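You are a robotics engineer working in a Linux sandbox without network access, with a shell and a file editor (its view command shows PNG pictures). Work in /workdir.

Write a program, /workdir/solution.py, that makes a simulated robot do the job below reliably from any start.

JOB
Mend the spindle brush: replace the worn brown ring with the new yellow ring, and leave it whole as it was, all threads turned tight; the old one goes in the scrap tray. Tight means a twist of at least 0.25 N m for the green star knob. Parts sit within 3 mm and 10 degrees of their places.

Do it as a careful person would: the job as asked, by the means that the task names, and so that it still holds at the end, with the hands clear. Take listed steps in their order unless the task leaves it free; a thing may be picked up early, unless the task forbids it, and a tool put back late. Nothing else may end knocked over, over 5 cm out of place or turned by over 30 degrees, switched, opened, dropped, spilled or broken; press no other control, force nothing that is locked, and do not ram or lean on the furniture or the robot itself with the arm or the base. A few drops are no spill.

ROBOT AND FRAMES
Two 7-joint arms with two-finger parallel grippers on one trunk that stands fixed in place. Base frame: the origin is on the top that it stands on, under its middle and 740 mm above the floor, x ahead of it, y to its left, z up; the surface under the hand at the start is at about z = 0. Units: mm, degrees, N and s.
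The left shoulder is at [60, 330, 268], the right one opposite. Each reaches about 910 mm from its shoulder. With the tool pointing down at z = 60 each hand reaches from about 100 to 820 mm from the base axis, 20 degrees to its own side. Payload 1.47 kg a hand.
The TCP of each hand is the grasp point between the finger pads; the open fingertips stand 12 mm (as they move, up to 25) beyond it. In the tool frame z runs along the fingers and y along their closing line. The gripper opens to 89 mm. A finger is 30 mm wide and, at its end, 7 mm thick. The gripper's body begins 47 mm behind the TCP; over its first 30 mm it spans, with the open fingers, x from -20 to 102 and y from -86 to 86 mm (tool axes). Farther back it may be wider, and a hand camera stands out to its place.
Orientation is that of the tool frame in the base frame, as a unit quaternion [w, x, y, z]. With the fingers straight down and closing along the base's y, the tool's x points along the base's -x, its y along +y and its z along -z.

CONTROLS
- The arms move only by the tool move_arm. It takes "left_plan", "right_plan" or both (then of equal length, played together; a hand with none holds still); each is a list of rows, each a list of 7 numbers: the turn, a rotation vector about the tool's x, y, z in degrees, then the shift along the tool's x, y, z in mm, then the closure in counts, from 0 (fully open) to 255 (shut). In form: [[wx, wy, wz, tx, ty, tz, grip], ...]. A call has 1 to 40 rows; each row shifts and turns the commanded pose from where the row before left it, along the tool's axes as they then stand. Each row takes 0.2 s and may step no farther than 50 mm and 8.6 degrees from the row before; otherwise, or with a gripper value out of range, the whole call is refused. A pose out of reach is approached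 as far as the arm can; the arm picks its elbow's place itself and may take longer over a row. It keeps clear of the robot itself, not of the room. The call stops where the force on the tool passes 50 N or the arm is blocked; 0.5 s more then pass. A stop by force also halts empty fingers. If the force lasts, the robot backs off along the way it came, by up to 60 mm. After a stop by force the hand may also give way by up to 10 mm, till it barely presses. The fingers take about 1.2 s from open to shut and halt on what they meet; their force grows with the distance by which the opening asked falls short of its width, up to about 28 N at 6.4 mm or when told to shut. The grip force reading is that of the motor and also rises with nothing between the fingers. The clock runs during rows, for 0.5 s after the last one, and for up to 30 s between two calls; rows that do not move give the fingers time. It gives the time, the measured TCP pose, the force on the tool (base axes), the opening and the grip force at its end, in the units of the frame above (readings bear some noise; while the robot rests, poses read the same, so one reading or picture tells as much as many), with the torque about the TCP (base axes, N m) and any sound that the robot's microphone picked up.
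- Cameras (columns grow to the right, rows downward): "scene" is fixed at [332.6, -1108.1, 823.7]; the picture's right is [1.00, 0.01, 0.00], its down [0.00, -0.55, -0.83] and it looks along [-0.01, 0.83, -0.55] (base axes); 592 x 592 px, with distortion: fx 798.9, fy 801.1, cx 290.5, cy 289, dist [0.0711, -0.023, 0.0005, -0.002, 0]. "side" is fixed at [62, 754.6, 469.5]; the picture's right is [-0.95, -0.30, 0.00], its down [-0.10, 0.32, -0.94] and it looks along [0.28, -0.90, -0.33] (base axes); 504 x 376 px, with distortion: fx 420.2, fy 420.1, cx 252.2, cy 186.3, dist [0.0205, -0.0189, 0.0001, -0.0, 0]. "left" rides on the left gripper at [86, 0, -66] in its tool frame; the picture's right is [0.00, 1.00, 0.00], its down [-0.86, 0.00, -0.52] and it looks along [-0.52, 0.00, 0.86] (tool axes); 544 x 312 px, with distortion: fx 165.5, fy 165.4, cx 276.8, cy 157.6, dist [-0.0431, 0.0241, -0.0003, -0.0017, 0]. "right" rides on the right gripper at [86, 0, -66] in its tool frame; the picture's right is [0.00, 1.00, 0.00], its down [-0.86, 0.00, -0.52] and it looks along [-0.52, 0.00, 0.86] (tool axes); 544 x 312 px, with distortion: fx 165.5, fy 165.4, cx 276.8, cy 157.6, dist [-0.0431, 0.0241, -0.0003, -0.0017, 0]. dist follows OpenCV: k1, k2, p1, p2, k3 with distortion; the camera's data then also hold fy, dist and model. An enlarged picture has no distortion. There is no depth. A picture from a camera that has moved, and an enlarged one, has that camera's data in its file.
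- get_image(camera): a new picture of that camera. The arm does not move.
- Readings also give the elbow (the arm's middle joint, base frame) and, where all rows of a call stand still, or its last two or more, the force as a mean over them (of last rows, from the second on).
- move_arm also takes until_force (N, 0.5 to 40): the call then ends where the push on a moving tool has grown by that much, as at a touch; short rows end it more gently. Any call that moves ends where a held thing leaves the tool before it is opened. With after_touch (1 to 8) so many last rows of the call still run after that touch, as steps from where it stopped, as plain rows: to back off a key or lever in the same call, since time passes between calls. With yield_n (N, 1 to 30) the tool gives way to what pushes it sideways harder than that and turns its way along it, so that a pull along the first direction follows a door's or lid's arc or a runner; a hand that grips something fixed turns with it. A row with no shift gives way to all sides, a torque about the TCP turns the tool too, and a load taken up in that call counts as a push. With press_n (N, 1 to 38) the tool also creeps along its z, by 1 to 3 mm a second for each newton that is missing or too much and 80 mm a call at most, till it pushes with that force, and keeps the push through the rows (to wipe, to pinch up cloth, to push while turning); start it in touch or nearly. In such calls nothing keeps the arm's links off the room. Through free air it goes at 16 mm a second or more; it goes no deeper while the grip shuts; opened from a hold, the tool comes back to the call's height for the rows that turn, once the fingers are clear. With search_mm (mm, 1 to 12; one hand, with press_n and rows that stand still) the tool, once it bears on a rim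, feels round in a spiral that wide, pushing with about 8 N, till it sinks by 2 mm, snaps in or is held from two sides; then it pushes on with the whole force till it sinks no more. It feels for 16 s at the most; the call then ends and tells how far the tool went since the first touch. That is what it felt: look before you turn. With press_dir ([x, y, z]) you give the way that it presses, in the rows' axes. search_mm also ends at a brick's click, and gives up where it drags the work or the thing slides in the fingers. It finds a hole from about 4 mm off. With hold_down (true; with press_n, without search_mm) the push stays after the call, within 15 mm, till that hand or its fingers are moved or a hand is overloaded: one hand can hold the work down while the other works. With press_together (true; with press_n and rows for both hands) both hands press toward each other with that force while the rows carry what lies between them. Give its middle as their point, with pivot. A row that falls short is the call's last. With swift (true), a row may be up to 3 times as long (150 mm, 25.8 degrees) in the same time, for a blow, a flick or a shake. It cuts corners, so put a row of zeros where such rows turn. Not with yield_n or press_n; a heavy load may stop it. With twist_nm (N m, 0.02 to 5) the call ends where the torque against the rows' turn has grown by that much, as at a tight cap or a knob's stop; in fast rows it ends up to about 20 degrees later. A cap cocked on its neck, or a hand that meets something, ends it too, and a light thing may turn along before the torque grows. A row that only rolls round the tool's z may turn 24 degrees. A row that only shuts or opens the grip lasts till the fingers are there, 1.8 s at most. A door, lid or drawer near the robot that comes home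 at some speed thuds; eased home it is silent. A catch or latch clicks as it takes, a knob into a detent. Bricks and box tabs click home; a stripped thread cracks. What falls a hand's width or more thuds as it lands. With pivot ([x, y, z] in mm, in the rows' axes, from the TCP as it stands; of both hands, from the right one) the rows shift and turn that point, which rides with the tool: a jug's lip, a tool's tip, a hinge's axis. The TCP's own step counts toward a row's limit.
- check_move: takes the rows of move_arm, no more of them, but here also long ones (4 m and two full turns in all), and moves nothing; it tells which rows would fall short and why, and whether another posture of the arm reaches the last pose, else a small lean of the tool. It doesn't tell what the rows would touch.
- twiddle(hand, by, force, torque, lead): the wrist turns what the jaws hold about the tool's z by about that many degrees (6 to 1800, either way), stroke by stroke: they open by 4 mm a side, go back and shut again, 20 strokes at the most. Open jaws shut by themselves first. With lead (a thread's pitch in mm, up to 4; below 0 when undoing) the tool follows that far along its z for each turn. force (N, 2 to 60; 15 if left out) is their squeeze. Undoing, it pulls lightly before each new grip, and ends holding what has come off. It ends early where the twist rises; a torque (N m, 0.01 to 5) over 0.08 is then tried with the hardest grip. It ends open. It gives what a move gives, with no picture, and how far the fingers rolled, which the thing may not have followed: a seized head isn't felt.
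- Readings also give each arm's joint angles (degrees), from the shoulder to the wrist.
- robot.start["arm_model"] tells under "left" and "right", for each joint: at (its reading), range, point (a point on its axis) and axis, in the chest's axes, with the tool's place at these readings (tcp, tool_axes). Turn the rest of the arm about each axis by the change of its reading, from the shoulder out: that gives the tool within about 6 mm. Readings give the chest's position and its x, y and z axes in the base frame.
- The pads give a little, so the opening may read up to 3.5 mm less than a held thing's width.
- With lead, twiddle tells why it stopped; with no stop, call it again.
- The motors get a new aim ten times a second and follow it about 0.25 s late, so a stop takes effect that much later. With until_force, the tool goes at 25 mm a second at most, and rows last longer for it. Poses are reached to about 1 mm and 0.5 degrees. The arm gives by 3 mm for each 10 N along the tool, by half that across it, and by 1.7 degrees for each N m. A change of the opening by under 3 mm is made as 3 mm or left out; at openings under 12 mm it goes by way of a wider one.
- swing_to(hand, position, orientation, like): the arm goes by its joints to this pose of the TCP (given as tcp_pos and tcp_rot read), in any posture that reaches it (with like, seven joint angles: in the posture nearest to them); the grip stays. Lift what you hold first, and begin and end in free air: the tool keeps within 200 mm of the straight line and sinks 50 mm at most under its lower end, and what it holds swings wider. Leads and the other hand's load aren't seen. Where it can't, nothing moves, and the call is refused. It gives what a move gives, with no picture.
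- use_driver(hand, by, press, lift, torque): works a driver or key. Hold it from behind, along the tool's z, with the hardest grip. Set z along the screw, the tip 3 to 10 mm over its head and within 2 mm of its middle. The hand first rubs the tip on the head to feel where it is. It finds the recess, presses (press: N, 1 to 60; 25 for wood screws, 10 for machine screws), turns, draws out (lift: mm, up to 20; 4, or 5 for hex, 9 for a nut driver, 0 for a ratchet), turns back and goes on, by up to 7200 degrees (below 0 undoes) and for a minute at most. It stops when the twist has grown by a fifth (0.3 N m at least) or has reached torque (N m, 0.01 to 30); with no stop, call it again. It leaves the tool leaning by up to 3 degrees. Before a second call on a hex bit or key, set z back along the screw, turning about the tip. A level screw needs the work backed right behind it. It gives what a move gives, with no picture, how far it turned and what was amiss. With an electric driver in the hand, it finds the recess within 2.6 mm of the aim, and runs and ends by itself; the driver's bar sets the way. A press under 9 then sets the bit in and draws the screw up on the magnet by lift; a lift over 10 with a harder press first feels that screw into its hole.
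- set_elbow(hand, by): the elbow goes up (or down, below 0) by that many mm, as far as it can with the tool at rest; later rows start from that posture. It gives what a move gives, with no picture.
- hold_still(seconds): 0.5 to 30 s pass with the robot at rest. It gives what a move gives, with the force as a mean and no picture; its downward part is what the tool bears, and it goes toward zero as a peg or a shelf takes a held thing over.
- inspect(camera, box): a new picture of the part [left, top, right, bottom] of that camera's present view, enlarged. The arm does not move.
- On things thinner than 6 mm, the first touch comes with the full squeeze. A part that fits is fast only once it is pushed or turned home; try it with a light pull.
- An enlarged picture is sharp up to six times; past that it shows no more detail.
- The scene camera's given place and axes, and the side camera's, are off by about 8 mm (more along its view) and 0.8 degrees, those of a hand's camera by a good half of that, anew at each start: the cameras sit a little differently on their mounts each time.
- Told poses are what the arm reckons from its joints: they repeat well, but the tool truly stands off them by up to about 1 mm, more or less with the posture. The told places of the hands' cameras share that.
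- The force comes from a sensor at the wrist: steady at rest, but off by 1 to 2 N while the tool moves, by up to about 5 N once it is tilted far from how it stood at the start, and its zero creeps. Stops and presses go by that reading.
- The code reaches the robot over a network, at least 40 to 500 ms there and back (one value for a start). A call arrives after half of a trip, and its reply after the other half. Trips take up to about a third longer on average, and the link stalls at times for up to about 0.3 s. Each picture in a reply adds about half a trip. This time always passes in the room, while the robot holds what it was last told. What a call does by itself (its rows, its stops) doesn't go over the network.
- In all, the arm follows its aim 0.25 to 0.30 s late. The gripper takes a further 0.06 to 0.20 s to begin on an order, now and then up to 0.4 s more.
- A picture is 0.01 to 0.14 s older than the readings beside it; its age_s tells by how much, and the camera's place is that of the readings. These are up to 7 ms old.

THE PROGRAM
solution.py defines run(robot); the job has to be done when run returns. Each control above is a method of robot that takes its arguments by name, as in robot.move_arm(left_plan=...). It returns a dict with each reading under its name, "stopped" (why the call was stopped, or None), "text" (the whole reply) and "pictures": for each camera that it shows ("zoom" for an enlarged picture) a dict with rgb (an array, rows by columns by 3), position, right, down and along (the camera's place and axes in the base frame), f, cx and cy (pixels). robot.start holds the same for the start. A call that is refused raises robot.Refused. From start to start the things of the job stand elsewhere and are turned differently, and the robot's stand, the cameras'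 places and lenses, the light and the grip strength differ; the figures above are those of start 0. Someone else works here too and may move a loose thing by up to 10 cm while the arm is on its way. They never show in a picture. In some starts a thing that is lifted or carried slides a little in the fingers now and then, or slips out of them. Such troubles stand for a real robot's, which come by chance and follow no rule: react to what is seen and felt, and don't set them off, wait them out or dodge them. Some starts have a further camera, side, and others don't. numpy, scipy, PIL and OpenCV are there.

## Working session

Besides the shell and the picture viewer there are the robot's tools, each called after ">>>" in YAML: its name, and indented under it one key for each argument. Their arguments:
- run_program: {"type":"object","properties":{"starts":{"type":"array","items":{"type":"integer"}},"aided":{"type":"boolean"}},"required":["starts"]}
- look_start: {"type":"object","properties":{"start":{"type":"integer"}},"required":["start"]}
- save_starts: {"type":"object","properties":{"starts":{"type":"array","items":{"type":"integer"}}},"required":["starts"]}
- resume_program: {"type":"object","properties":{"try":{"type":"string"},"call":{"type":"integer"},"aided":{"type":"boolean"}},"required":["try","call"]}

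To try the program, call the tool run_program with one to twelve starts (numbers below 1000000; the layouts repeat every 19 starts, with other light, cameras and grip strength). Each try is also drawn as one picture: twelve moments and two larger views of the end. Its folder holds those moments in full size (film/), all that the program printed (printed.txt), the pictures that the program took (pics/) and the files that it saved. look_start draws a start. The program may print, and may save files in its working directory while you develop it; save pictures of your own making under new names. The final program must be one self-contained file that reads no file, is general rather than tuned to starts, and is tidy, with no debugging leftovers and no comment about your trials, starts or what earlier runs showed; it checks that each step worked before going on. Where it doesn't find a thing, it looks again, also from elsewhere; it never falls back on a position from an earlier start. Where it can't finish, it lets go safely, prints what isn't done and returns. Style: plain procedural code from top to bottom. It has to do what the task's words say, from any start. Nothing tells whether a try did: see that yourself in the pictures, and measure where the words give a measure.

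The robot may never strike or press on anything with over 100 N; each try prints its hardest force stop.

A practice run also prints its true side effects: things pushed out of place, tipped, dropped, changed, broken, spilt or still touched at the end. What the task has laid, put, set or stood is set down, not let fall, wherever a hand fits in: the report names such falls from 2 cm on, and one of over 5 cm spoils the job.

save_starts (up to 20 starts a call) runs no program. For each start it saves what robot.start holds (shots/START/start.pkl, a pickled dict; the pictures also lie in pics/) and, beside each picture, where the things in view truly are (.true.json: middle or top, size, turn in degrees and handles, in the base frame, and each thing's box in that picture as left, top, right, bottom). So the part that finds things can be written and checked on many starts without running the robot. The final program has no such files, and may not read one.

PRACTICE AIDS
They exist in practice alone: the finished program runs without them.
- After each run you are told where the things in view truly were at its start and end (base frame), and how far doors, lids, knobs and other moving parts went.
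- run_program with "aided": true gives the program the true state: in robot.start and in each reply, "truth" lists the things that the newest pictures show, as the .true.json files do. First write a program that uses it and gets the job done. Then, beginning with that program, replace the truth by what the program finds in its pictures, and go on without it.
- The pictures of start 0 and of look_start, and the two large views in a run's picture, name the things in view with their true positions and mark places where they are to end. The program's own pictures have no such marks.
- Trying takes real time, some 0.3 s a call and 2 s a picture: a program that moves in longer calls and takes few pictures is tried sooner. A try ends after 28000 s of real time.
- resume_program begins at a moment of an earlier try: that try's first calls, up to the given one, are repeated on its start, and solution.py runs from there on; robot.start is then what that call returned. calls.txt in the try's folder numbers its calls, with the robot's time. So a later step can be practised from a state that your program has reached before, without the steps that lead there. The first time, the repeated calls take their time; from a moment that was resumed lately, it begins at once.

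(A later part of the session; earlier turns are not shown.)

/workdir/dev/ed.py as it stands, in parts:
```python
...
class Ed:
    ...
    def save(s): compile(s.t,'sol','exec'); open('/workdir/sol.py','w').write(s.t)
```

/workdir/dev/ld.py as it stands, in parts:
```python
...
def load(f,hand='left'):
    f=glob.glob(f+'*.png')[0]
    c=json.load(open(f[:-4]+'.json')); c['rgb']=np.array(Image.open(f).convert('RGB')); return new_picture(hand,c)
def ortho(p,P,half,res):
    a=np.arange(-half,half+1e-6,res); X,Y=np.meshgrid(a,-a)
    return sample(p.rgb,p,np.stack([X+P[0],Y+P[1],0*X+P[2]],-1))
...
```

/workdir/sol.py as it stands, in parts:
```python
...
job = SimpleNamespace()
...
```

```bash
cd /workdir && sed -n 420,760p sol.py
```

```text
    half = size / 2 * view.lens["f"] / ((point - view.position) @ view.axes[:, 2])
    box = np.clip([*(middle - half), *(middle + half)], 0, view.rgb.shape[1::-1] * 2)
    reply = command("inspect", camera=hand, box=[int(v) for v in box])
    return new_picture(hand, reply["pictures"]["zoom"])


def sample(image, picture, points, how=cv2.INTER_LINEAR, outside=0):
    pixels = project(picture, points).astype(np.float32)
    return cv2.remap(image, pixels, None, how, borderValue=(outside,) * 3)


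def colours(picture, blur):
    """Each pixel's colour in the terms of COLOURS."""
    rgb = cv2.GaussianBlur(picture.rgb.astype(np.float32), (0, 0), blur)
    ratio = np.log((rgb + 4) / (job.table_colour[picture.hand] + 4))
    red, green, blue = np.moveaxis(ratio, -1, 0)
    return np.stack([red - green, blue - green, ratio.mean(-1)], -1).astype(np.float32)


def colour_map(picture, colour, points):
    """1 where a grid of points shows that colour, else 0."""
    image = colours(picture, 0.5 if "dist" in picture.lens else 1.5)
    misfit = [(((image - known[1:]) * (1, 1, 0.12)) ** 2).sum(-1) for known in COLOURS]
    match = np.array([known[0] == colour for known in COLOURS], np.float32)[np.argmin(misfit, 0)]
    return sample(match, picture, points)


def ring_mean(image, inner, outer):
    """Each cell's mean over a ring around it, with radii in cells."""
    steps = np.arange(-int(outer), int(outer) + 1)
    radius = np.hypot(*np.meshgrid(steps, steps))
    kernel = ((radius >= inner) & (radius <= outer)).astype(np.float32)
    return cv2.filter2D(image, -1, kernel / kernel.sum(), borderType=cv2.BORDER_CONSTANT)


def likeness(picture, thing, around, span):
    """A grid of places for the thing's underside, and how well the colours fit at each."""
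    cell = max(1, span / 200)
    steps = np.arange(-span - thing.width, span + thing.width, cell)
    places = np.stack(np.meshgrid(steps, steps, [0.0]), -1)[:, :, 0] + around
    face = places + [0, 0, thing.height * (1 if thing.kind in RINGS else 0.6)]
    shown = colour_map(picture, COLOUR_OF.get(thing.kind, thing.kind), face)
    inner, outer = SIZES[thing.kind][2] / cell, thing.width / 2 / cell
    score = ring_mean(shown, inner, outer - 1 / cell) - ring_mean(shown, 1.15 * outer, 1.5 * outer)
    if inner * cell > 8:
        score -= 0.6 * ring_mean(shown, 0, 0.7 * inner)
    near = apart(places, around) <= span
    return places[near], score[near]


def outline(kind, yaw):
    """Points along each straight piece of a part's edges, and the pieces' normals."""
    points, normals = [], []
    for radius, angles, depth in EDGES[kind]:
        turns = [yaw + quarter + angle for quarter in range(0, 360, 90) for angle in angles]
        corners = np.array([radius * direction(turn) for turn in turns])
        for a, b in zip(corners, np.roll(corners, -1, 0)):
            points.append(np.linspace(a, b, 8)[1:-1] + [0, 0, SIZES[kind][1] - depth])
            normals.append([(a + b) / np.linalg.norm(a + b)])
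    return np.array(points), np.array(normals)


def edge_score(image, picture, kind, places, yaw, width):
    """How much of the part's outline shows as an edge, with its underside at each of the places."""
    points, normals = outline(kind, yaw)
    inside, outside = (
        sample(image, picture, places[:, None] + (points + s * normals).reshape(-1, 3))
        for s in (-width, width))
    step = (inside - outside).reshape(len(places), *points.shape).mean(2)
    contrast = np.linalg.norm(step * (2, 2, 1), axis=-1)
    return (contrast / (contrast + 0.15)).mean(1)


def fit_edges(picture, kind, place, span, depth=0):
    """Fit a part's outline near the place; returns the place, its yaw and the score (0 to 1).

    With depth, the place may also move that far along the line of sight.
    """
    sight = place + [0, 0, SIZES[kind][1]] - true_camera(picture)[0]
    scale = picture.lens["f"] / (sight @ picture.axes[:, 2])
    yaw, turns = 0, np.arange(-45, 45, 3)
    for step, width in ((0.8, 1.1), (0.4, 0.7), (0.2, 0.45), (0.08, 0.4)):
        image = colours(picture, 0.6 * width * scale)
        shifts = np.arange(-round(span / step), round(span / step) + 1) * step
        tries = place + np.stack(np.meshgrid(shifts, shifts, [0.0]), -1).reshape(-1, 3)
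        place = tries[np.argmax(edge_score(image, picture, kind, tries, yaw, width))]
        if depth:
            tries = place + np.linspace(-depth, depth, 21)[:, None] * sight / abs(sight[2])
            place = tries[np.argmax(edge_score(image, picture, kind, tries, yaw, width))]
        if kind in RINGS:
            scores = [edge_score(image, picture, kind, place[None], yaw + t, width) for t in turns]
            yaw += turns[np.argmax(scores)]
        turns = np.arange(-45, 45, 3) if step > 0.5 else np.linspace(-15, 15, 21) * step
        span, depth = 2 * step, 0.5 * depth
    return place, yaw, edge_score(image, picture, kind, place[None], yaw, width)[0]


def measure(picture, part, around, span, depth=0):
    """Find the part within span of a place, by colour and then by its edges; None if not there."""
    places, scores = likeness(picture, part, around, span)
    if scores.max() < 0.45:
        return None
    place, yaw, score = fit_edges(picture, part.kind, places[np.argmax(scores)], 5, depth)
    return (place, yaw) if score > 0.25 else None


# ---------------------------------------------------------------- finding things

def viewpoints(hand):
    """Poses from which the hand's camera looks straight down on the table from high up."""
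    s = SIDE[hand]
    return [(np.array([x, s * y, 450.0]), attitude(s * heading, 31))
            for x, y, heading in ((260, 190, -170), (330, 160, -60), (260, 360, 60))]


def map_table(pictures):
    """Note where the table is bare, and how far each point is from large things and its edges."""
    job.bare = np.max([colour_map(p, "table", GRID) for p in pictures], axis=0) > 0.5
    covered = (~job.bare).astype(np.uint8)
    disc = cv2.getStructuringElement(cv2.MORPH_ELLIPSE, (21, 21))
    large = cv2.morphologyEx(covered, cv2.MORPH_OPEN, disc)
    large = cv2.dilate(large, np.ones((7, 7), np.uint8)) & covered
    job.room = CELL * (cv2.distanceTransform(1 - large, cv2.DIST_L2, 5)
                       - cv2.distanceTransform(large, cv2.DIST_L2, 5))


def unobscured(picture, places):
    """Which of the places the camera sees past the robot and the spindle."""
    balls = [trunk_balls()]
    for hand in SIDE:
        centres, radii = arm_balls(hand, np.array([job.reading[hand + "_joint angles"]]), 0)
        count = 16 if hand == picture.hand else None
        balls.append((centres[0, :count], radii[:count]))
    if job.axis is not None:
        balls.append(([at_height(job.axis, z) for z in range(40, 170, 15)], [24] * 9))
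    centres = np.vstack([b[0] for b in balls]) - picture.position
    rays = places - picture.position
    rays /= np.linalg.norm(rays, axis=1, keepdims=True)
    along = np.maximum(rays @ centres.T, 0)
    return ((centres ** 2).sum(1) - along ** 2 > np.hstack([b[1] for b in balls]) ** 2).all(1)


def floor_at(place):
    """The height of what a loose part would lie on there."""
    if job.tray.place is not None and apart(place, job.tray.place) < 60:
        return TRAY_FLOOR
    return PLATE_TOP if apart(place, job.axis) < 58 else 0


def spot(picture, thing, misses=()):
    """Look for a loose thing anywhere in a wide picture; tells whether its place is now known."""
    places, scores = likeness(picture, thing, np.array([250.0, 0, 0]), 700)
    places, scores = places[scores > 0.4], scores[scores > 0.4]
    taken = [t.place for t in job.things if t.place is not None and t is not thing
             and not t.mounted and t.kind != "tray" and thing.kind != "tray"]
    possible = (room_at(places) > 5) & unobscured(picture, places + [0, 0, thing.height])
    possible &= sum(apart(places, place) < 25 for place in [*taken, *taken, *misses]) < 2
    if not possible.any():
        return False
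    place = places[possible][np.argmax(scores[possible])]
    thing.place = at_height(place, 0 if thing.kind == "tray" else floor_at(place))
    thing.yaw, thing.mounted = None, False
    return True


def search(thing, hand, misses=()):
    """Look for a loose thing from where the hand is, then from all viewpoints of both hands."""
    thing.place = None
    rise(hand)
    if spot(wide_picture(hand), thing, misses):
        return True
    for views in zip(viewpoints(hand), viewpoints(OTHER[hand])):
        for looker, view in zip((hand, OTHER[hand]), views):
            if ease(looker, [view], 89)[0] > 0:
                reach(looker, view)
                if spot(wide_picture(looker), thing, misses):
                    return True
    return False


def survey():
    """Map the table and find the spindle, the tray and the yellow ring."""
    hands = sorted(SIDE, key=lambda hand: SIDE[hand] * pose(hand)[0][1])
    pictures = []
    for hand in hands:
        set_opening(hand, 0)
    for views in zip(*map(viewpoints, hands)):
        for hand, view in zip(hands, views):
            travel(hand, view)
        for hand in hands:
            pictures.append(wide_picture(hand))
            middle = sample(pictures[-1].rgb, pictures[-1], GRID[45:85, 70:130])
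            job.table_colour.setdefault(hand, np.median(middle, (0, 1)))
        map_table(pictures)
        above = np.array([250.0, 0, job.knob.seat])
        found = [likeness(picture, job.knob, above, 600) for picture in pictures]
        places = found[0][0]
        scores = sum(ring[1] for ring in found) * (room_at(places) > 60)
        if scores.max() > 0.55:
            job.axis = at_height(places[np.argmax(scores)], 0)
            break
    else:
        raise RuntimeError("the spindle's knob is nowhere to be seen")
    choose_rest()
    for thing in (job.tray, job.yellow):
        nearest = sorted(pictures[-2:], key=lambda p: apart(p.position, job.axis))
        if not any(spot(p, thing) for p in nearest) and not search(thing, "left"):
            raise RuntimeError(f"the {thing.name} is nowhere to be seen")


# ---------------------------------------------------------------- choosing how to work

def choose_rest():
    """For each arm, a pose near its own column and well away from the spindle."""
    for hand, s in SIDE.items():
        places = [[60, 330 * s, 450] + 280 * direction(s * turn) for turn in range(-30, 91, 15)]
        index = np.argmax([min(400, apart(place, job.axis)) for place in places])
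        job.rest_poses[hand] = (places[index], attitude(s * (15 * index - 30), 0))
        job.rest_angles[hand] = inverse(hand, [job.rest_poses[hand]])[0][0]


def roll_range(hand):
    """The lowest heading and the angle through which the upright hand can turn over the knob."""
    poses = [grip_pose(job.knob, at_height(job.axis, z), h, 0)
             for h in HEADINGS for z in (job.knob.seat, CARRY)]
    free = ease(hand, poses, 70, ["spindle"]).reshape(len(HEADINGS), 2).min(1) > 8
    wrist = inverse(hand, poses[::2])[0][:, 6]
    free &= abs(wrist) < 165
    runs = [np.argmin(np.roll(free, -i)) for i in range(len(free))]
    return HEADINGS[np.argmax(runs)], 15 * (max(runs) - 1)


def choose_stance():
    """Choose the hand and the heading for the work at the spindle."""
    ring, best = job.yellow, 0
    for hand in SIDE:
        poses = [grip_pose(ring, at_height(job.axis, z) - back * direction(h), h, LEAN)
                 for h in HEADINGS for z, back in ((ring.seat, 0), (150, 0), (CARRY, 0), (CARRY, 50))]
        eases = ease(hand, poses, 75, ["spindle"]).reshape(len(HEADINGS), -1).min(1)
        first, stroke = roll_range(hand)
        to_tray = grip_ease(hand, job.brown, job.tray.place + [0, 0, TRAY_FLOOR], HEADINGS, LEAN).max() > 2
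        to_ring = grip_ease(hand, ring, ring.place, HEADINGS, LEAN).max() > 3
        merit = min(eases.max(), 35) + stroke / 20 + 8 * to_tray + 8 * to_ring
        if eases.max() > 5 and stroke >= 90 and merit > best:
            best, job.hand, job.heading = merit, hand, HEADINGS[np.argmax(eases)]
            job.first_heading, job.stroke = first, stroke
    if not best:
        raise RuntimeError("neither arm has room to work at the spindle")


def calibrate(hand):
    """Find how the hand's camera sits on its mount, from views of the knob on the spindle."""
    seat, pictures, used = at_height(job.axis, job.knob.seat), [], []
    for tilt, ahead, aside, z in ((0, 0, 0, 240),) * 3 + (
            (LEAN, 0, 0, 235), (LEAN, -65, 35, 240), (LEAN, -20, -40, 235), (LEAN, -35, 0, 325)):
        views = [(at_height(seat, z) + ahead * direction(h) + aside * direction(h + 90),
                  attitude(h, tilt)) for h in HEADINGS]
        if tilt:
            merit = -abs(wrap(HEADINGS - (job.heading if hand == job.hand else heading_of(hand))))
        else:
            merit = np.min([abs(wrap(HEADINGS - h)) for h in used or [job.heading]], axis=0)
            merit = -abs(merit - 120)
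        free = ease(hand, views, 75) > 10
        if not free.any():
            continue
        index = np.argmax(np.where(free, merit, -999))
        reach(hand, views[index])
        if not pictures:
            set_opening(hand, 75)
        pictures.append(close_up(hand, seat + [0, 0, 15], 80 if pictures else 110))
        used.append(HEADINGS[index])
    for _ in range(2):
        seat, agreeing = solve_mount(pictures, seat) if pictures else (seat, 0)
    if agreeing >= 4:
        job.axis = at_height(seat, 0)
    elif hand == job.hand:
        raise RuntimeError("the views of the knob do not agree")
    else:
        job.mount_error[hand] = np.zeros(6)


def solve_mount(pictures, seat):
    """Fit the camera's mount and the knob's place; returns it and how many pictures agree."""
    hand, top = pictures[0].hand, [0, 0, job.knob.height]
    seen = []
    for picture in pictures:
        found = measure(picture, job.knob, seat, 30, depth=14)
        if found:
            distance = np.linalg.norm(found[0] + top - true_camera(picture)[0])
            seen.append((picture, project(picture, found[0] + top), distance))

    def misfit(values):
        knob = at_height(values[6:], seat[2]) + top
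        terms = [values[:3] / 15, values[3:6] / 1.5, (knob - seat)[:2] / 100]
        for picture, pixel, distance in seen:
            reckoned = np.linalg.norm(knob - true_camera(picture, values)[0])
            terms.append((project(picture, knob, values) - pixel) * reckoned / picture.lens["f"])
            terms.append([(reckoned - distance) / 10])
        return np.concatenate(terms)

    fit = least_squares(misfit, [*job.mount_error[hand], *seat[:2]], loss="soft_l1")
    job.mount_error[hand] = fit.x[:6]
    return at_height(fit.x[6:], seat[2]), (np.hypot(fit.fun[8::3], fit.fun[9::3]) < 2).sum()


def grips_for_mounting(part):
    """Hand, headings and tilt with which the part can go straight onto the spindle."""
    if part.kind == "knob":
        return job.hand, HEADINGS, 0
    if part.kind in RINGS and part.yaw is not None:
        return job.hand, job.heading + part.yaw - job.shaft_yaw + np.arange(0, 360, 90), LEAN
    return job.hand, HEADINGS, LEAN


def choose_grip(part, place, options):
    """The first of the options (hand, headings, tilt) with good room at the place, else with any."""
    rated = {}
    for needed in (7, 2):
        for index, (hand, headings, tilt) in enumerate(options):
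            if index not in rated:
                rated[index] = grip_ease(hand, part, place, headings, tilt)
                for tried, grip in job.blocked_grips:
                    if apart(tried, place) < 15 and grip[::2] == (hand, tilt):
                        rated[index][abs(wrap(headings - grip[1])) < 10] = 0
            eases = rated[index]
            if eases.max() > needed:
                merit = np.minimum(eases, 15) - abs(wrap(headings - heading_of(hand))) / 40
                return hand, headings[np.argmax(np.where(eases > needed, merit, -99))], tilt
    return None


def free_place(part, hand, tilt, taker):
    """A bare patch near the spindle where this hand can lay the part and the taker can grip it."""
    free = (ring_mean(job.bare.astype(np.float32), 0, 40 / CELL) > 0.97) & (job.room > 75)
    for centre, middle, half, _ in lumps([part.name]):
        free &= apart(GRID, centre) > middle + half + 62
    for place in job.bad_places:
        free &= apart(GRID, place) > 70
    places = GRID[::2, ::2][free[::2, ::2]]
    places = places[np.argsort(apart(places, job.axis))][:400]
    headings = job.heading + HEADINGS[::2]
```

```bash
cd /workdir && sed -n '760,$p' sol.py; cat dev/hooks.py; cat dev/ld.py; cat dev/ed.py; ls dev runs
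```

```text
    headings = job.heading + HEADINGS[::2]
    for needed in (14, 4):
        for place in places[::1 if needed > 10 else 2][:200]:
            if grip_ease(hand, part, place, headings, tilt).max() < needed:
                continue
            taken = grip_ease(taker, part, place, headings, 0 if part.kind == "knob" else LEAN) > 4
            if taken.reshape(4, 3).any(0).all():
                return place, choose_grip(part, place, [(hand, headings, tilt)])[1]
    raise RuntimeError(f"there is no room to lay down the {part.name}")


# ---------------------------------------------------------------- taking and laying down

def look_for(part, hand, misses=()):
    """Find a part that has left the fingers: on the spindle, or else on the table."""
    job.held = None
    set_opening(hand, part.width + 20)
    rise(hand)
    if apart(pose(hand)[0], job.axis) < 70 and on_spindle(part):
        return
    if not search(part, hand, misses) and not on_spindle(part):
        raise RuntimeError(f"the {part.name} is lost")


def on_spindle(part):
    """Look whether the part sits on the spindle, at whatever height."""
    reach(job.hand, grip_pose(job.yellow, at_height(job.axis, CARRY), job.heading, LEAN))
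    set_opening(job.hand, 80)
    picture = close_up(job.hand, at_height(job.axis, part.seat + 20), 90)
    places = np.array([at_height(job.axis, z) for z in range(part.seat - 2, STUD_TOP + 2)])
    scores = edge_score(colours(picture, 1.5), picture, part.kind, places, job.shaft_yaw, 0.7)
    found = measure(picture, part, places[np.argmax(scores)], 4)
    if found:
        part.place, part.mounted = at_height(job.axis, found[0][2]), True
    return bool(found)


def close_on(part, hand, heading, tilt):
    """Go down around the part, grip it and lift it; tells whether the hand then holds it."""
    position, facing = grip_pose(part, part.place, heading, tilt)
    if lower(hand, position, facing, 8) > 12 or apart(pose(hand)[0], position) > 4:
        job.blocked_grips.append((part.place, (hand, heading, tilt)))
        return False
    if part.mounted and part.kind == "white":
        note_shaft(part)
    set_opening(hand, 0)
    if not holds(hand, part):
        return False
    job.held = SimpleNamespace(part=part, hand=hand, heading=heading, tilt=tilt, yaw=part.yaw,
                               offset=facing.T @ (part.place - pose(hand)[0]) * (1, 0, 1))
    part.place, part.mounted = None, False
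    rise(hand)
    return holds(hand, part)


def note_shaft(ring):
    """From a ring between the open fingers, refine the shaft's place and the turn of its square."""
    found = measure(close_up(job.hand, ring.place + [0, 0, ring.height], 70), ring, ring.place, 5)
    if found and ring.name not in job.shaft_views:
        job.shaft_views[ring.name] = found
        places, yaws = zip(*job.shaft_views.values())
        job.axis = at_height(np.mean(places, axis=0), 0)
        job.shaft_yaw = yaws[0] + np.mean(wrap(np.array(yaws) - yaws[0], 90))
    ring.yaw = job.shaft_yaw


def approach(part, grip):
    """Bring the open hand down to just above the part; False if the arm does not get there."""
    hand, heading, tilt = grip
    try:
        reach(hand, grip_pose(part, at_height(part.place, CARRY), heading, tilt))
    except RuntimeError:
        return False
    job.closure[hand] = closure_for(part.width + 20)
    z, step = (185, 8) if part.mounted else (LOOK, 35)
    return move(hand, *grip_pose(part, at_height(part.place, z), heading, tilt), step=step)


def take(part, wanted):
    """Lift the part from wherever it is, with the grip that wanted(part) names if there is room."""
    misses = []
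    others = [(h, HEADINGS, tilt) for tilt in (LEAN, 15, 0) for h in (job.hand, OTHER[job.hand])]
    for _ in range(15):
        if not part.mounted:
            grip = choose_grip(part, part.place, [wanted(part)] + others)
        elif part.kind == "knob":
            grip = (job.hand, job.first_heading, 0)
        else:
            grip = (job.hand, job.heading, LEAN)
        if not grip:
            raise RuntimeError(f"there is no room to grip the {part.name}")
        hand, heading, tilt = grip
        planned = part.place
        if not approach(part, grip):
            job.blocked_grips.append((planned, grip))
            continue
        if not part.mounted:
            found = measure(close_up(hand, planned + [0, 0, part.height], 110), part, planned, 35)
            if not found:
                misses.append(planned)
                look_for(part, hand, misses)
                continue
            part.place, part.yaw = found
            grip = choose_grip(part, part.place, [wanted(part), (hand, np.array([heading]), tilt)])
            if (not grip or grip[::2] != (hand, tilt) or abs(wrap(grip[1] - heading)) > 10
                    or apart(part.place, planned) > 15):
                continue
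            heading = grip[1]
            move(hand, *grip_pose(part, at_height(part.place, 30), heading, tilt))
        if close_on(part, hand, heading, tilt):
            return
        look_for(part, hand)
    raise RuntimeError(f"the {part.name} cannot be picked up")


def carry_pose(underside, heading):
    """The tool's pose that puts the held part's underside at that point."""
    facing = attitude(heading, job.held.tilt)
    return underside - facing @ job.held.offset, facing


def carry(place, heading):
    """Carry the held part to a point; tells whether it is still in the fingers."""
    held = job.held
    reach(held.hand, carry_pose(at_height(place, CARRY), heading))
    if holds(held.hand, held.part) and place[2] != CARRY:
        move(held.hand, *carry_pose(place, heading), step=25)
    return holds(held.hand, held.part)


def release(place, heading, margin=20):
    held = job.held
    set_opening(held.hand, held.part.width + margin)
    held.part.place = place
    held.part.yaw = (held.yaw or 0) + heading - held.heading
    job.held = None
    rise(held.hand)


def set_down(place, heading, margin=20):
    """Lower the held part till it rests at the place and let go; False if it does not get there."""
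    hand, part = job.held.hand, job.held.part
    if not carry(at_height(place, 36), heading):
        return False
    left = lower(hand, *carry_pose(place + [0, 0, 8], heading), 4)
    if left < 2 and holds(hand, part):
        left = lower(hand, *carry_pose(place - [0, 0, 8], heading), 4, step=2) - 16
    if left > 2 or not holds(hand, part):
        return False
    release(place, heading, margin)
    return True


def lay_aside(taker):
    """Lay the held part on the table within the taker's reach, or find it if it slips away."""
    hand, part = job.held.hand, job.held.part
    for _ in range(4):
        place, heading = free_place(part, hand, job.held.tilt, taker)
        if set_down(place, heading):
            return
        if not holds(hand, part):
            look_for(part, hand)
            return
        job.bad_places.append(place)
    raise RuntimeError(f"the {part.name} cannot be laid down")


# ---------------------------------------------------------------- the steps of the job

def knob_is_free(hand):
    """Pull lightly at the gripped knob; if its thread holds, come back down."""
    position, facing = job.aim[hand]
    if move(hand, position + [0, 0, 12], step=2, until_force=6):
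        return True
    move(hand, position, facing)
    return False


def unscrew_knob():
    hand, knob, heading = job.hand, job.knob, job.first_heading
    job.knob_axis = job.axis
    reach(hand, grip_pose(knob, at_height(job.axis, CARRY), heading + job.stroke, 0))
    position, facing = grip_pose(knob, knob.place, heading + job.stroke, 0)
    if lower(hand, position, facing, 8) > 4:
        raise RuntimeError("the fingers do not get down to the knob")
    seen = measure(close_up(hand, knob.place + [0, 0, knob.height], 70), knob, knob.place, 6)
    job.knob_sight = seen[0] if seen else job.axis
    for turned in range(job.stroke, 14 * 360, job.stroke):
        roll(hand, wrap(heading_of(hand) - heading - job.stroke / 2) + job.stroke / 2)
        position[2] += PITCH * job.stroke / 360 * (job.stroke < turned < 7 * 360)
        move(hand, position, attitude(heading, 0))
        set_opening(hand, 0)
        if not holds(hand, knob):
            raise RuntimeError("the knob is not between the fingers")
        roll(hand, -job.stroke)
        if turned > 5 * 360 and knob_is_free(hand):
            break
        set_opening(hand, 58)
    else:
        raise RuntimeError("the knob does not come off")
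    job.held = SimpleNamespace(part=knob, hand=hand, heading=heading + job.stroke, tilt=0, yaw=0,
                               offset=np.array([0, 0, fingertip(knob.width) + 3]))
    knob.place, knob.mounted = None, False
    rise(hand)
    if holds(hand, knob):
        lay_aside(hand)
    else:
        look_for(knob, hand)


def take_off(part):
    """Take the part off the spindle and lay it on the table."""
    for _ in range(5):
        if not part.mounted:
            return
        take(part, grips_for_mounting)
        lay_aside(job.hand)
    raise RuntimeError(f"the {part.name} stays on the spindle")


def look_at_tray(hand, heading):
    """Bring the tray's place up to date, looking past what the hand holds."""
    tray = job.tray
    before = tray.place
    for back in (100, 50, 0):
        view = carry_pose(at_height(before, CARRY) - back * direction(heading), heading)
        if back == 0 or ease(hand, [view], 55)[0] > 5:
            reach(hand, view)
            break
    places, scores = likeness(wide_picture(hand), tray, before, 160)
    if scores.max() > 0.6:
        tray.place = places[scores > scores.max() - 0.03].mean(0)
    elif not search(tray, hand):
        raise RuntimeError("the scrap tray is lost")


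def scrap(ring):
    """Put the worn ring into the tray, by way of the table if only the other arm reaches it."""
    for _ in range(8):
        floor = at_height(job.tray.place, TRAY_FLOOR)
        options = [(hand, HEADINGS, tilt) for tilt in (LEAN, 0) for hand in (job.hand, OTHER[job.hand])]
        grip = choose_grip(ring, floor, options)
        if not grip:
            raise RuntimeError("neither arm reaches into the scrap tray")
        if not job.held:
            take(ring, lambda part: (grip[0], HEADINGS, grip[2]))
        hand = job.held.hand
        direct = choose_grip(ring, floor, [(hand, HEADINGS, job.held.tilt)])
        if not direct:
            lay_aside(grip[0])
            continue
        look_at_tray(hand, direct[1])
        if apart(job.tray.place, floor) < 25:
            if set_down(at_height(job.tray.place, TRAY_FLOOR), direct[1], margin=14):
                places, scores = likeness(wide_picture(hand), job.tray, job.tray.place, 30)
                if scores.max() > 0.4:
                    return
        if job.held and not holds(hand, ring):
            look_for(ring, hand)
    raise RuntimeError("the brown ring does not get into the scrap tray")


def check_seat_in_hand(heading):
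    """Measure how the held part sits in the fingers; False if it has slid too far to be used."""
    held = job.held
    position, facing = pose(held.hand)
    expected = position + facing @ held.offset
    picture = close_up(held.hand, expected + [0, 0, held.part.height], 70)
    place, yaw, score = fit_edges(picture, held.part.kind, expected, 6)
    if score < 0.25 or apart(place, expected) > 3.5:
        return False
    held.offset = facing.T @ (place - position)
    if held.part.kind in RINGS:
        held.yaw, held.heading = yaw, heading
    return True


def slide_on(attempt):
    """Thread the held part onto the spindle, down to its seat; tells whether it got there."""
    held = job.held
    hand, part, heading = held.hand, held.part, job.heading
    if not carry(at_height(job.axis, CARRY) - 50 * direction(heading), heading):
        return False
    if not check_seat_in_hand(heading):
        return False
    if part.kind in RINGS:
        turn = wrap(job.shaft_yaw - held.yaw, 90)
        if abs(turn) > 12:
            return False
        heading += turn + (0, 0, 3, -3)[attempt % 4]
    move(hand, *carry_pose(at_height(job.axis, 200), heading))
    move(hand, *carry_pose(at_height(job.axis, 180), heading))
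    left = lower(hand, *carry_pose(at_height(job.axis, part.seat + 5), heading), 8)
    if left < 3 and holds(hand, part):
        lower(hand, *carry_pose(at_height(job.axis, part.seat - 6), heading), 5, step=2)
    if left >= 3 or not holds(hand, part):
        return False
    release(at_height(job.axis, part.seat), heading)
    part.mounted = True
    return True


def fetch_for_mounting(part):
    """Get the part into the working hand with a grip that suits the spindle."""
    for _ in range(5):
        take(part, grips_for_mounting)
        hand, headings, tilt = grips_for_mounting(part)
        if (job.held.hand, job.held.tilt) == (hand, tilt):
            if abs(wrap(headings - job.held.heading)).min() < 10:
                return
        lay_aside(job.hand)
    raise RuntimeError(f"the {part.name} cannot be gripped as the spindle needs it")


def give_up_grip(part):
    """After a failed try: lay the part down for a fresh grip, or find it if it has slipped."""
    rise(job.hand)
    if holds(job.hand, part):
        lay_aside(job.hand)
    else:
        look_for(part, job.hand)


def put_on(part):
    for attempt in range(8):
        fetch_for_mounting(part)
        if slide_on(attempt):
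            return
        give_up_grip(part)
    raise RuntimeError(f"the {part.name} does not go onto the spindle")


def start_knob():
    """Set the held knob on the stud and turn it till its thread holds."""
    hand, knob, heading = job.hand, job.knob, job.first_heading + job.stroke
    if not carry(at_height(job.knob_sight, CARRY), heading) or not check_seat_in_hand(heading):
        return False
    move(hand, *carry_pose(at_height(job.knob_sight, STUD_TOP + 8), heading))
    position, facing = carry_pose(at_height(job.knob_sight, knob.seat), heading)
    if lower(hand, position, facing, 4, step=1.5) > 11:
        return False
    for _ in range(1 + 540 // job.stroke):
        if not holds(hand, knob):
            return False
        position = at_height(position, pose(hand)[0][2])
        move(hand, position - [0, 0, 1.5], facing)
        roll(hand, job.stroke, step=15)
        if not knob_is_free(hand):
            return holds(hand, knob)
        roll(hand, -job.stroke)
        lower(hand, position - [0, 0, 4], facing, 4, step=1.5)
    return False


def tighten_knob():
    """Run the knob down stroke by stroke and turn it tight."""
    hand, heading = job.hand, job.first_heading + job.stroke
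    position, facing = grip_pose(job.knob, at_height(job.knob_axis, job.knob.seat), heading, 0)
    job.held = None
    turned = job.stroke
    while turned < 12 * 360:
        set_opening(hand, 58)
        roll(hand, wrap(heading_of(hand) - heading + job.stroke / 2) - job.stroke / 2)
        move(hand, position + [0, 0, max(0, 7 - PITCH * turned / 360)], facing)
        set_opening(hand, 0)
        if not holds(hand, job.knob):
            raise RuntimeError("the knob is not between the fingers")
        slack = job.reading[hand + "_moment"][2]
        if turned + job.stroke < 5 * 360:
            free = roll(hand, job.stroke, twist_nm=0.2)
        else:
            free = all(roll(hand, job.stroke / 2, step=5, twist_nm=0.2) for _ in range(2))
        turned += job.stroke
        if not free:
            break
    for _ in range(40):
        print(job.reading[hand + "_moment"], heading_of(hand), turned)
        if job.reading[hand + "_moment"][2] - slack > TIGHT:
            set_opening(hand, 70)
            rise(hand)
            return
        roll(hand, 2)
    raise RuntimeError("the knob does not get tight")


def screw_on_knob():
    for _ in range(6):
        fetch_for_mounting(job.knob)
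        if start_knob():
            tighten_knob()
            return
        give_up_grip(job.knob)
    raise RuntimeError("the knob's thread does not take")


def new_thing(name, kind, seat=None):
    return SimpleNamespace(name=name, kind=kind, seat=seat, width=SIZES[kind][0],
                           height=SIZES[kind][1], place=None, yaw=None, mounted=False)


def begin(robot):
    """Set up what is known before the first look."""
    vars(job).update(robot=robot, reading=robot.start, axis=None, shaft_yaw=0, shaft_views={},
                     held=None, rest_poses={}, rest_angles={}, table_colour={}, bad_places=[],
                     blocked_grips=[], room=np.zeros(GRID.shape[:2]) - 100, mount={},
                     closure=dict.fromkeys(SIDE, 0), resting=dict.fromkeys(SIDE, False),
                     mount_error={hand: np.zeros(6) for hand in SIDE})
    job.aim = {hand: pose(hand) for hand in SIDE}
    for hand, (position, facing) in job.aim.items():
        camera = robot.start["pictures"][hand]
        job.mount[hand] = (facing.T @ (camera["position"] - position), facing.T @ camera_axes(camera))
    job.stack = [new_thing(*entry) for entry in STACK]
    job.knob, job.brown = job.stack[0], job.stack[-1]
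    job.yellow = new_thing("yellow ring", "yellow", job.brown.seat)
    job.tray = new_thing("scrap tray", "tray")
    job.things = [*job.stack, job.yellow, job.tray]


def run(robot):
    begin(robot)
    try:
        survey()
        choose_stance()
        calibrate(OTHER[job.hand])
        calibrate(job.hand)
        for part in job.stack:
            part.place, part.mounted = at_height(job.axis, part.seat), True
        unscrew_knob()
        for part in job.stack[:-1]:
            take_off(part)
        scrap(job.brown)
        for part in [job.yellow, *job.stack[-2:0:-1]]:
            put_on(part)
        screw_on_knob()
        rest(job.hand)
        print("The brush is mended and the worn ring is in the scrap tray.")
    except (RuntimeError, robot.Refused) as trouble:
        print(f"Not finished: {trouble}.")


# ======================= development hooks (not part of the program)
import time as _time, functools as _ft, traceback as _tb
np.set_printoptions(precision=1, suppress=True, linewidth=250)
_log = open('log.txt', 'w'); _depth = [0]; _truth = {}
def _w(*a):
    print('%6.1f %s' % (job.reading['clock'] if hasattr(job,'reading') else 0, ' ' * _depth[0]), *a, file=_log, flush=True)
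def _s(v):
    if isinstance(v, SimpleNamespace): return getattr(v, 'name', 'pic')
    if isinstance(v, np.ndarray): return str(np.round(v, 1)) if v.size < 9 and v.ndim<2 else '_'
    if isinstance(v, (tuple, list)): return '(' + ','.join(_s(x) for x in v[:4]) + ')'
    if isinstance(v, (float, np.floating)): return '%.2f' % v
    return '' if callable(v) else str(v)
def _wrap(name, enter=True, extra=None):
    f = globals()[name]
    @_ft.wraps(f)
    def g(*a, **k):
        if enter: _w('>', name, *map(_s, a))
        _depth[0] += 1
        try: r = f(*a, **k)
        except Exception as e:
            _w('!', name, repr(e)); raise
        finally: _depth[0] -= 1
        if r is not None or extra or not enter: _w('<', name, *([] if enter else map(_s, a)), '=', _s(r), extra(a, r) if extra else '')
        return r
    globals()[name] = g
_command = command; _n = [0]
def command(name, **k):
    _n[0] += 1
    try: r = _command(name, **k)
    except job.robot.Refused as e:
        _w('REFUSED', _n[0], name, str(e)[:200]); raise
    if 'truth' in r and r.get('pictures'): _truth['t'] = r['truth']
    h = k.get('hand') or k.get('camera') or ('left' if 'left_plan' in k else 'right')
    if name in ('move_arm', 'swing_to'):
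        _w('.', _n[0], name[:2], h[0], np.array(r[h + '_tcp_pos']), 'F', np.array(r[h + '_force']), 'Mz', r[h + '_moment'][2], 'w', r[h + '_width'], 'J', *np.round(r[h + '_joint angles']).astype(int), (r['stopped'] or '')[:110], *[l for l in r['text'].split('\n') if 'sound' in l or 'heard' in l])
    else: _w('.', _n[0], name)
    return r
def _vs(kind, place):
    key = {'knob': 'knob', 'flange': 'flange', 'spacer': 'spacer'}.get(kind, kind)
    c = [t for t in _truth.get('t', []) if key in t['name'] and 'centre' in t]
    if not c: return ''
    t = min(c, key=lambda t: np.linalg.norm(np.array(t['centre']) - place - [0, 0, SIZES[kind][1] / 2]))
    return 'ERR %s yaw %s tilt %s' % (place + [0, 0, SIZES[kind][1] / 2] - t['centre'], t['yaw'], t.get('tilt'))
for _f in 'survey take lay_aside scrap put_on slide_on start_knob tighten_knob unscrew_knob search look_for on_spindle look_at_tray set_down give_up_grip rest'.split(): _wrap(_f)
for _f in 'choose_grip free_place lower check_seat_in_hand knob_is_free measure'.split(): _wrap(_f, False)
_wrap('spot', False, lambda a, r: _s(a[1].place))
_wrap('likeness', False, lambda a, r: '%.2f %s' % (r[1].max(), r[0][r[1].argmax()]))
_wrap('fit_edges', False, lambda a, r: _vs(a[1], r[0]))
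_wrap('calibrate', True, lambda a, r: '%s %s' % (job.mount_error[a[0]], job.axis))
_wrap('solve_mount', False)
_wrap('note_shaft', False, lambda a, r: '%s %.1f' % (job.axis, job.shaft_yaw))
_wrap('choose_stance', False, lambda a, r: (job.hand, job.heading, job.first_heading, job.stroke))
_run = run
def run(robot):
    try: _run(robot)
    except Exception: _w(_tb.format_exc()); raise
    _w('END')
import sys,pickle,glob,json; sys.path.insert(0,'/workdir')
import sol; from sol import *
from PIL import Image
def load(f,hand='left'):
    f=glob.glob(f+'*.png')[0]
    c=json.load(open(f[:-4]+'.json')); c['rgb']=np.array(Image.open(f).convert('RGB')); return new_picture(hand,c)
def ortho(p,P,half,res):
    a=np.arange(-half,half+1e-6,res); X,Y=np.meshgrid(a,-a)
    return sample(p.rgb,p,np.stack([X+P[0],Y+P[1],0*X+P[2]],-1))
def bright(a): return np.clip(255*(a/255.)**.6*1.1,0,255).astype('uint8')
import re
class Ed:
    def __init__(s): s.t=open('/workdir/sol.py').read()
    def rep(s,a,b):
        assert s.t.count(a)==1,(s.t.count(a),a); s.t=s.t.replace(a,b)
    def fn(s,name,new):
        m=re.search(r'^def %s\(.*?(?=^\n\n(def |# ---)|\Z)'%name,s.t,re.S|re.M); assert m,name
        s.t=s.t[:m.start()]+(new.strip('\n')+'\n' if new else '')+s.t[m.end()+(0 if new else 2):]
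    def save(s): compile(s.t,'sol','exec'); open('/workdir/sol.py','w').write(s.t)
dev:
build.sh
cover.py
e1.py
e2.py
e3.py
e4.py
e5.py
e6.py
ed.py
hooks.py
kin.py
ld.py
lib0.py
mont.py
off1.py
t1.py
t2.py
t3.py
truth.py
v0.py

runs:
002_start0
003_start0
004_start0
005_start1
005_start10
005_start11
005_start12
005_start2
005_start3
005_start4
005_start5
005_start6
005_start7
005_start8
005_start9
006_start0
006_start13
006_start14
006_start15
006_start16
006_start17
006_start18
007_start0
008_start0
009_start1
009_start3
```

```bash
cd /workdir && ls runs/009_start3 runs/009_start3/pics | head -150 | tr '\n' ' '; echo; grep -n "fit_edges" runs/009_start3/log.txt | cut -c1-220; grep -n "fit_edges" runs/009_start1/log.txt | cut -c1-220 | tail -22
```

```text
runs/009_start3: calls.txt film film.png log.txt pics printed.txt solution.py  runs/009_start3/pics: 000_left.json 000_left.png 000_right.json 000_right.png 000_scene.json 000_scene.png 000_side.json 000_side.png 008_right.json 008_right.png 009_left.json 009_left.png 015_zoom.json 015_zoom.png 018_zoom.json 018_zoom.png 020_zoom.json 020_zoom.png 023_zoom.json 023_zoom.png 025_zoom.json 025_zoom.png 027_zoom.json 027_zoom.png 029_zoom.json 029_zoom.png 037_zoom.json 037_zoom.png 039_zoom.json 039_zoom.png 042_zoom.json 042_zoom.png 044_zoom.json 044_zoom.png 046_zoom.json 046_zoom.png 048_zoom.json 048_zoom.png 051_zoom.json 051_zoom.png 055_zoom.json 055_zoom.png 140_zoom.json 140_zoom.png 168_zoom.json 168_zoom.png 200_left.json 200_left.png 209_left.json 209_left.png 213_zoom.json 213_zoom.png 217_zoom.json 217_zoom.png 
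42:  41.1     < fit_edges pic knob [226. 132. 154.] 5 14 = ([224.1 132.2 155.6],0,0.65) ERR [1.1 2.2 1.6] yaw -90.0 tilt 0
45:  41.1     < fit_edges pic knob [220. 130. 154.] 5 14 = ([221.4 128.1 156.1],0,0.68) ERR [-1.6 -1.9  2.1] yaw -90.0 tilt 0
48:  41.1     < fit_edges pic knob [225. 126. 154.] 5 14 = ([226.  129.2 157.8],0,0.66) ERR [ 3.  -0.8  3.8] yaw -90.0 tilt 0
51:  41.1     < fit_edges pic knob [223. 125. 154.] 5 14 = ([224.4 126.5 158.2],0,0.68) ERR [ 1.4 -3.5  4.2] yaw -90.0 tilt 0
54:  41.1     < fit_edges pic knob [227. 126. 154.] 5 14 = ([224.8 126.7 157.8],0,0.66) ERR [ 1.8 -3.3  3.8] yaw -90.0 tilt 0
57:  41.1     < fit_edges pic knob [222. 128. 154.] 5 14 = ([227.  125.5 170.4],0,0.66) ERR [ 4.  -4.5 16.4] yaw -90.0 tilt 0
60:  41.1     < fit_edges pic knob [225. 127. 154.] 5 14 = ([224.1 127.5 168.7],0,0.63) ERR [ 1.1 -2.5 14.7] yaw -90.0 tilt 0
64:  41.1     < fit_edges pic knob [224.6 129.4 154. ] 5 14 = ([225.8 129.7 150.7],0,0.65) ERR [ 2.8 -0.3 -3.3] yaw -90.0 tilt 0
67:  41.1     < fit_edges pic knob [222.6 130.4 154. ] 5 14 = ([222.7 131.  151. ],0,0.68) ERR [-0.3  1.  -3. ] yaw -90.0 tilt 0
70:  41.1     < fit_edges pic knob [223.6 128.4 154. ] 5 14 = ([223.2 129.2 153.6],0,0.66) ERR [ 0.2 -0.8 -0.3] yaw -90.0 tilt 0
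73:  41.1     < fit_edges pic knob [222.6 128.4 154. ] 5 14 = ([223.4 129.8 155.4],0,0.66) ERR [ 0.4 -0.2  1.4] yaw -90.0 tilt 0
76:  41.1     < fit_edges pic knob [224.6 129.4 154. ] 5 14 = ([224.  129.3 152.8],0,0.66) ERR [ 1.  -0.7 -1.2] yaw -90.0 tilt 0
79:  41.1     < fit_edges pic knob [222.6 129.4 154. ] 5 14 = ([226.2 128.3 165.2],0,0.65) ERR [ 3.2 -1.7 11.2] yaw -90.0 tilt 0
82:  41.1     < fit_edges pic knob [224.6 129.4 154. ] 5 14 = ([223.4 129.7 164.3],0,0.63) ERR [ 0.4 -0.3 10.3] yaw -90.0 tilt 0
112:  68.1     < fit_edges pic knob [225.5 127.5 154. ] 5 14 = ([221.3 127.9 156.4],0,0.62) ERR [-1.7 -2.1  2.4] yaw -90.0 tilt 0
115:  68.1     < fit_edges pic knob [223.5 131.5 154. ] 5 14 = ([226.  127.3 156.6],0,0.61) ERR [ 3.  -2.7  2.6] yaw -90.0 tilt 0
118:  68.1     < fit_edges pic knob [221.5 127.5 154. ] 5 14 = ([220.1 125.7 148.6],0,0.68) ERR [-2.9 -4.3 -5.4] yaw -90.0 tilt 0
121:  68.1     < fit_edges pic knob [222.5 129.5 154. ] 5 14 = ([222.3 129.8 152.8],0,0.67) ERR [-0.7 -0.2 -1.2] yaw -90.0 tilt 0
124:  68.1     < fit_edges pic knob [221.5 128.5 154. ] 5 14 = ([218.  128.3 158.2],0,0.64) ERR [-5.  -1.7  4.2] yaw -90.0 tilt 0
127:  68.1     < fit_edges pic knob [223.5 128.5 154. ] 5 14 = ([226.  128.4 158.9],0,0.68) ERR [ 3.  -1.6  4.9] yaw -90.0 tilt 0
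130:  68.1     < fit_edges pic knob [222.5 128.5 154. ] 5 14 = ([222.1 127.6 156.4],0,0.63) ERR [-0.9 -2.4  2.4] yaw -90.0 tilt 0
134:  68.1     < fit_edges pic knob [225.2 129.3 154. ] 5 14 = ([225.9 129.  151.6],0,0.67) ERR [ 2.9 -1.  -2.4] yaw -90.0 tilt 0
137:  68.1     < fit_edges pic knob [222.2 130.3 154. ] 5 14 = ([222.5 131.  151.4],0,0.68) ERR [-0.5  1.  -2.6] yaw -90.0 tilt 0
140:  68.1     < fit_edges pic knob [222.2 127.3 154. ] 5 14 = ([222.7 127.7 153.1],0,0.68) ERR [-0.3 -2.3 -0.9] yaw -90.0 tilt 0
143:  68.1     < fit_edges pic knob [223.2 127.3 154. ] 5 14 = ([223.5 128.9 158.7],0,0.67) ERR [ 0.5 -1.1  4.7] yaw -90.0 tilt 0
146:  68.1     < fit_edges pic knob [224.2 128.3 154. ] 5 14 = ([219.3 127.5 165.9],0,0.64) ERR [-3.7 -2.5 11.9] yaw -90.0 tilt 0
149:  68.1     < fit_edges pic knob [222.2 128.3 154. ] 5 14 = ([227.1 127.4 165.4],0,0.68) ERR [ 4.1 -2.6 11.4] yaw -90.0 tilt 0
152:  68.1     < fit_edges pic knob [224.2 128.3 154. ] 5 14 = ([223.4 128.  163.8],0,0.63) ERR [ 0.4 -2.   9.8] yaw -90.0 tilt 0
163:  77.1    < fit_edges pic knob [225.5 124.8 154. ] 5 0 = ([223.6 128.9 154. ],0,0.70) ERR [ 0.6 -1.1  0. ] yaw -90.0 tilt 0
259: 218.7     < fit_edges pic white [223.5 128.8 128. ] 5 0 = ([223.8 129.  128. ],0.00,0.75) ERR [ 0.8 -1.   1. ] yaw -90.0 tilt 0
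310: 268.4     < fit_edges pic white [224.5 129.8 102. ] 5 0 = ([223.5 128.4 102. ],-46.80,0.49) ERR [ 0.5 -1.6  0. ] yaw -90.0 tilt 0
392: 353.2     < fit_edges pic yellow [273.5 -62.    0. ] 5 0 = ([273.9 -62.    0. ],-10.20,0.79) ERR [-0.1 -1.   0. ] yaw 77.0 tilt 0
402: 360.6     < fit_edges pic yellow [273.9 -62.    0. ] 5 0 = ([274.3 -61.9   0. ],-9.60,0.79) ERR [ 0.3 -0.9  0. ] yaw 77.0 tilt 0
80:  39.5     < fit_edges pic knob [ 224.3 -120.4  154. ] 5 14 = ([ 223.2 -120.5  163.3],0,0.63) ERR [ 0.2 -0.5  9.3] yaw -90.0 tilt 0
110:  73.7     < fit_edges pic knob [ 224.4 -118.4  154. ] 5 14 = ([ 227.1 -122.9  159.1],0,0.68) ERR [ 4.1 -2.9  5.1] yaw -90.0 tilt 0
113:  73.7     < fit_edges pic knob [ 223.4 -122.4  154. ] 5 14 = ([ 212.  -122.4  167.8],0,0.61) ERR [-11.   -2.4  13.8] yaw -90.0 tilt 0
116:  73.7     < fit_edges pic knob [ 220.4 -119.4  154. ] 5 14 = ([ 223.5 -115.6  159.8],0,0.68) ERR [0.5 4.4 5.8] yaw -90.0 tilt 0
119:  73.7     < fit_edges pic knob [ 225.4 -123.4  154. ] 5 14 = ([ 220.9 -123.5  169.4],0,0.64) ERR [-2.1 -3.5 15.4] yaw -90.0 tilt 0
122:  73.7     < fit_edges pic knob [ 220.4 -120.4  154. ] 5 14 = ([ 222.9 -122.4  162.8],0,0.66) ERR [-0.1 -2.4  8.8] yaw -90.0 tilt 0
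125:  73.7     < fit_edges pic knob [ 223.4 -126.4  154. ] 5 14 = ([ 221.9 -119.8  172.2],0,0.66) ERR [-1.1  0.2 18.2] yaw -90.0 tilt 0
128:  73.7     < fit_edges pic knob [ 221.4 -123.4  154. ] 5 14 = ([ 221.7 -123.2  174. ],0,0.63) ERR [-1.3 -3.2 19.9] yaw -90.0 tilt 0
132:  73.7     < fit_edges pic knob [ 222.  -119.5  154. ] 5 14 = ([ 222.6 -119.3  152.4],0,0.68) ERR [-0.4  0.7 -1.6] yaw -90.0 tilt 0
135:  73.7     < fit_edges pic knob [ 224.  -120.5  154. ] 5 14 = ([ 217.6 -120.2  160.6],0,0.61) ERR [-5.4 -0.2  6.7] yaw -90.0 tilt 0
138:  73.7     < fit_edges pic knob [ 222.  -121.5  154. ] 5 14 = ([ 222.6 -121.4  152.8],0,0.68) ERR [-0.4 -1.4 -1.2] yaw -90.0 tilt 0
141:  73.7     < fit_edges pic knob [ 225.  -120.5  154. ] 5 14 = ([ 221.5 -121.1  160.6],0,0.64) ERR [-1.5 -1.1  6.7] yaw -90.0 tilt 0
144:  73.7     < fit_edges pic knob [ 222.  -119.5  154. ] 5 14 = ([ 225.7 -123.4  164.5],0,0.66) ERR [ 2.7 -3.4 10.5] yaw -90.0 tilt 0
147:  73.7     < fit_edges pic knob [ 224.  -121.5  154. ] 5 14 = ([ 222.6 -117.5  163.3],0,0.66) ERR [-0.4  2.5  9.3] yaw -90.0 tilt 0
150:  73.7     < fit_edges pic knob [ 223.  -120.5  154. ] 5 14 = ([ 222.9 -120.4  164.8],0,0.63) ERR [-0.1 -0.4 10.8] yaw -90.0 tilt 0
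161:  87.7    < fit_edges pic knob [ 223.  -126.5  154. ] 5 0 = ([ 223.3 -120.9  154. ],0,0.71) ERR [ 0.3 -0.9  0. ] yaw -90.0 tilt 0
249: 221.5     < fit_edges pic white [ 222.  -120.5  128. ] 5 0 = ([ 223.  -120.5  128. ],-0.30,0.78) ERR [ 0.  -0.5  1. ] yaw -90.0 tilt 0
300: 274.8     < fit_edges pic white [ 222.  -120.5  102. ] 5 0 = ([ 223.  -120.4  102. ],-2.10,0.65) ERR [ 0.  -0.4  0. ] yaw -90.0 tilt 0
381: 361.6     < fit_edges pic yellow [259.  -17.5   0. ] 5 0 = ([259.  -16.9   0. ],-34.80,0.77) ERR [-0.   0.1  0. ] yaw -35.0 tilt 0
391: 368.3     < fit_edges pic yellow [259.  -17.9   0. ] 5 0 = ([259.  -17.2   0. ],-33.60,0.77) ERR [ 0.  -0.2  0. ] yaw -35.0 tilt 0
403: 379.8     < fit_edges pic yellow [ 272.8 -120.9  214.8] 6 = ([ 273.7 -121.1  214.8],-2.70,0.79) ERR [ 0.7 -0.1 -0.2] yaw -93.0 tilt 0
450: 423.4     < fit_edges pic spacer [  32. -144.    0.] 5 0 = ([  32.3 -144.     0. ],0,0.81) ERR [0.3 0.  0. ] yaw -60.0 tilt 0
```

```bash
cd /workdir && ls runs/009_start1/pics | grep png | tr '\n' ' '; cat runs/009_start3/pics/140*.json; grep -i "zoom\|inspect" runs/009_start3/calls.txt | head -40 | cut -c1-150; cat dev/truth.py | head -40
```

```text
000_left.png 000_right.png 000_scene.png 000_side.png 006_left.png 007_right.png 013_zoom.png 016_zoom.png 018_zoom.png 021_zoom.png 023_zoom.png 025_zoom.png 028_zoom.png 035_zoom.png 037_zoom.png 040_zoom.png 043_zoom.png 045_zoom.png 047_zoom.png 050_zoom.png 054_zoom.png 130_zoom.png 159_zoom.png 191_left.png 199_left.png 203_zoom.png 207_zoom.png 214_zoom.png 248_zoom.png {"position": [238.9, 154.8, 259.4], "right": [0.863, -0.5053, 0.0012], "down": [-0.504, -0.861, -0.0685], "along": [0.0357, 0.0586, -0.9977], "f": 494.6, "cx": 276.8, "cy": -4.3, "age_s": 0.035}12 24.4 s inspect
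14 30.4 s inspect
16 34.0 s inspect
18 36.3 s inspect
20 37.8 s inspect
22 39.6 s inspect
24 41.3 s inspect
29 54.4 s inspect
31 58.0 s inspect
33 61.7 s inspect
35 63.6 s inspect
37 65.1 s inspect
39 66.6 s inspect
41 68.3 s inspect
44 77.3 s inspect
112 218.9 s inspect
137 268.6 s inspect
177 353.4 s inspect
181 360.8 s inspect
import json,glob
def truth_of(s):
    th={}
    for f in glob.glob(f'/workdir/shots/{s}/pics/*.true.json')+glob.glob(f'/workdir/runs/00[56]_start{s}/pics/*.true.json'):
        for t in json.load(open(f))['things']:
            if 'centre' in t: th[t['name']]=t
    return th
```

```bash
cd /workdir && cat > dev/t4.py <<'EOF'
exec(open('dev/ld.py').read())
ims=[]
M={1:dict(left=[1.6,-.2,8.6,-.5,.3,-.3],right=[.1,-.3,-3.1,.1,.3,-.4]),3:dict(left=[2.4,1,-7.2,.7,-.4,-.1],right=[-3.3,-1.3,5.4,-.1,.3,-.1])}
L=[(3,'140','left',(223.8,129,144)),(3,'168','left',(223.5,128.4,118)),(3,'213','left',(273.9,-62,16)),(3,'217','left',(274.3,-61.9,16)),
(1,'130','right',(223,-120.5,144)),(1,'159','right',(223,-120.4,118)),(1,'203','right',(259,-16.9,16)),(1,'214','right',(273.7,-121.1,230.8)),
(3,'055','left',(223.6,128.9,174)),(1,'054','right',(223.3,-120.9,174)),(3,'044','left',(223.6,128.9,174)),(3,'051','left',(223.6,128.9,174))]
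for s,n,h,P in L:
    job.mount_error={k:np.array(v) for k,v in M[s].items()}
    p=load(f'runs/009_start{s}/pics/{n}',h)
    ims.append(ortho(p,np.array(P),24,0.15))
rows=[np.hstack(ims[i:i+4]) for i in range(0,12,4)]
Image.fromarray(np.vstack(rows)).save('/tmp/a.png')
EOF
python3 dev/t4.py
```

```text
(no output)
```

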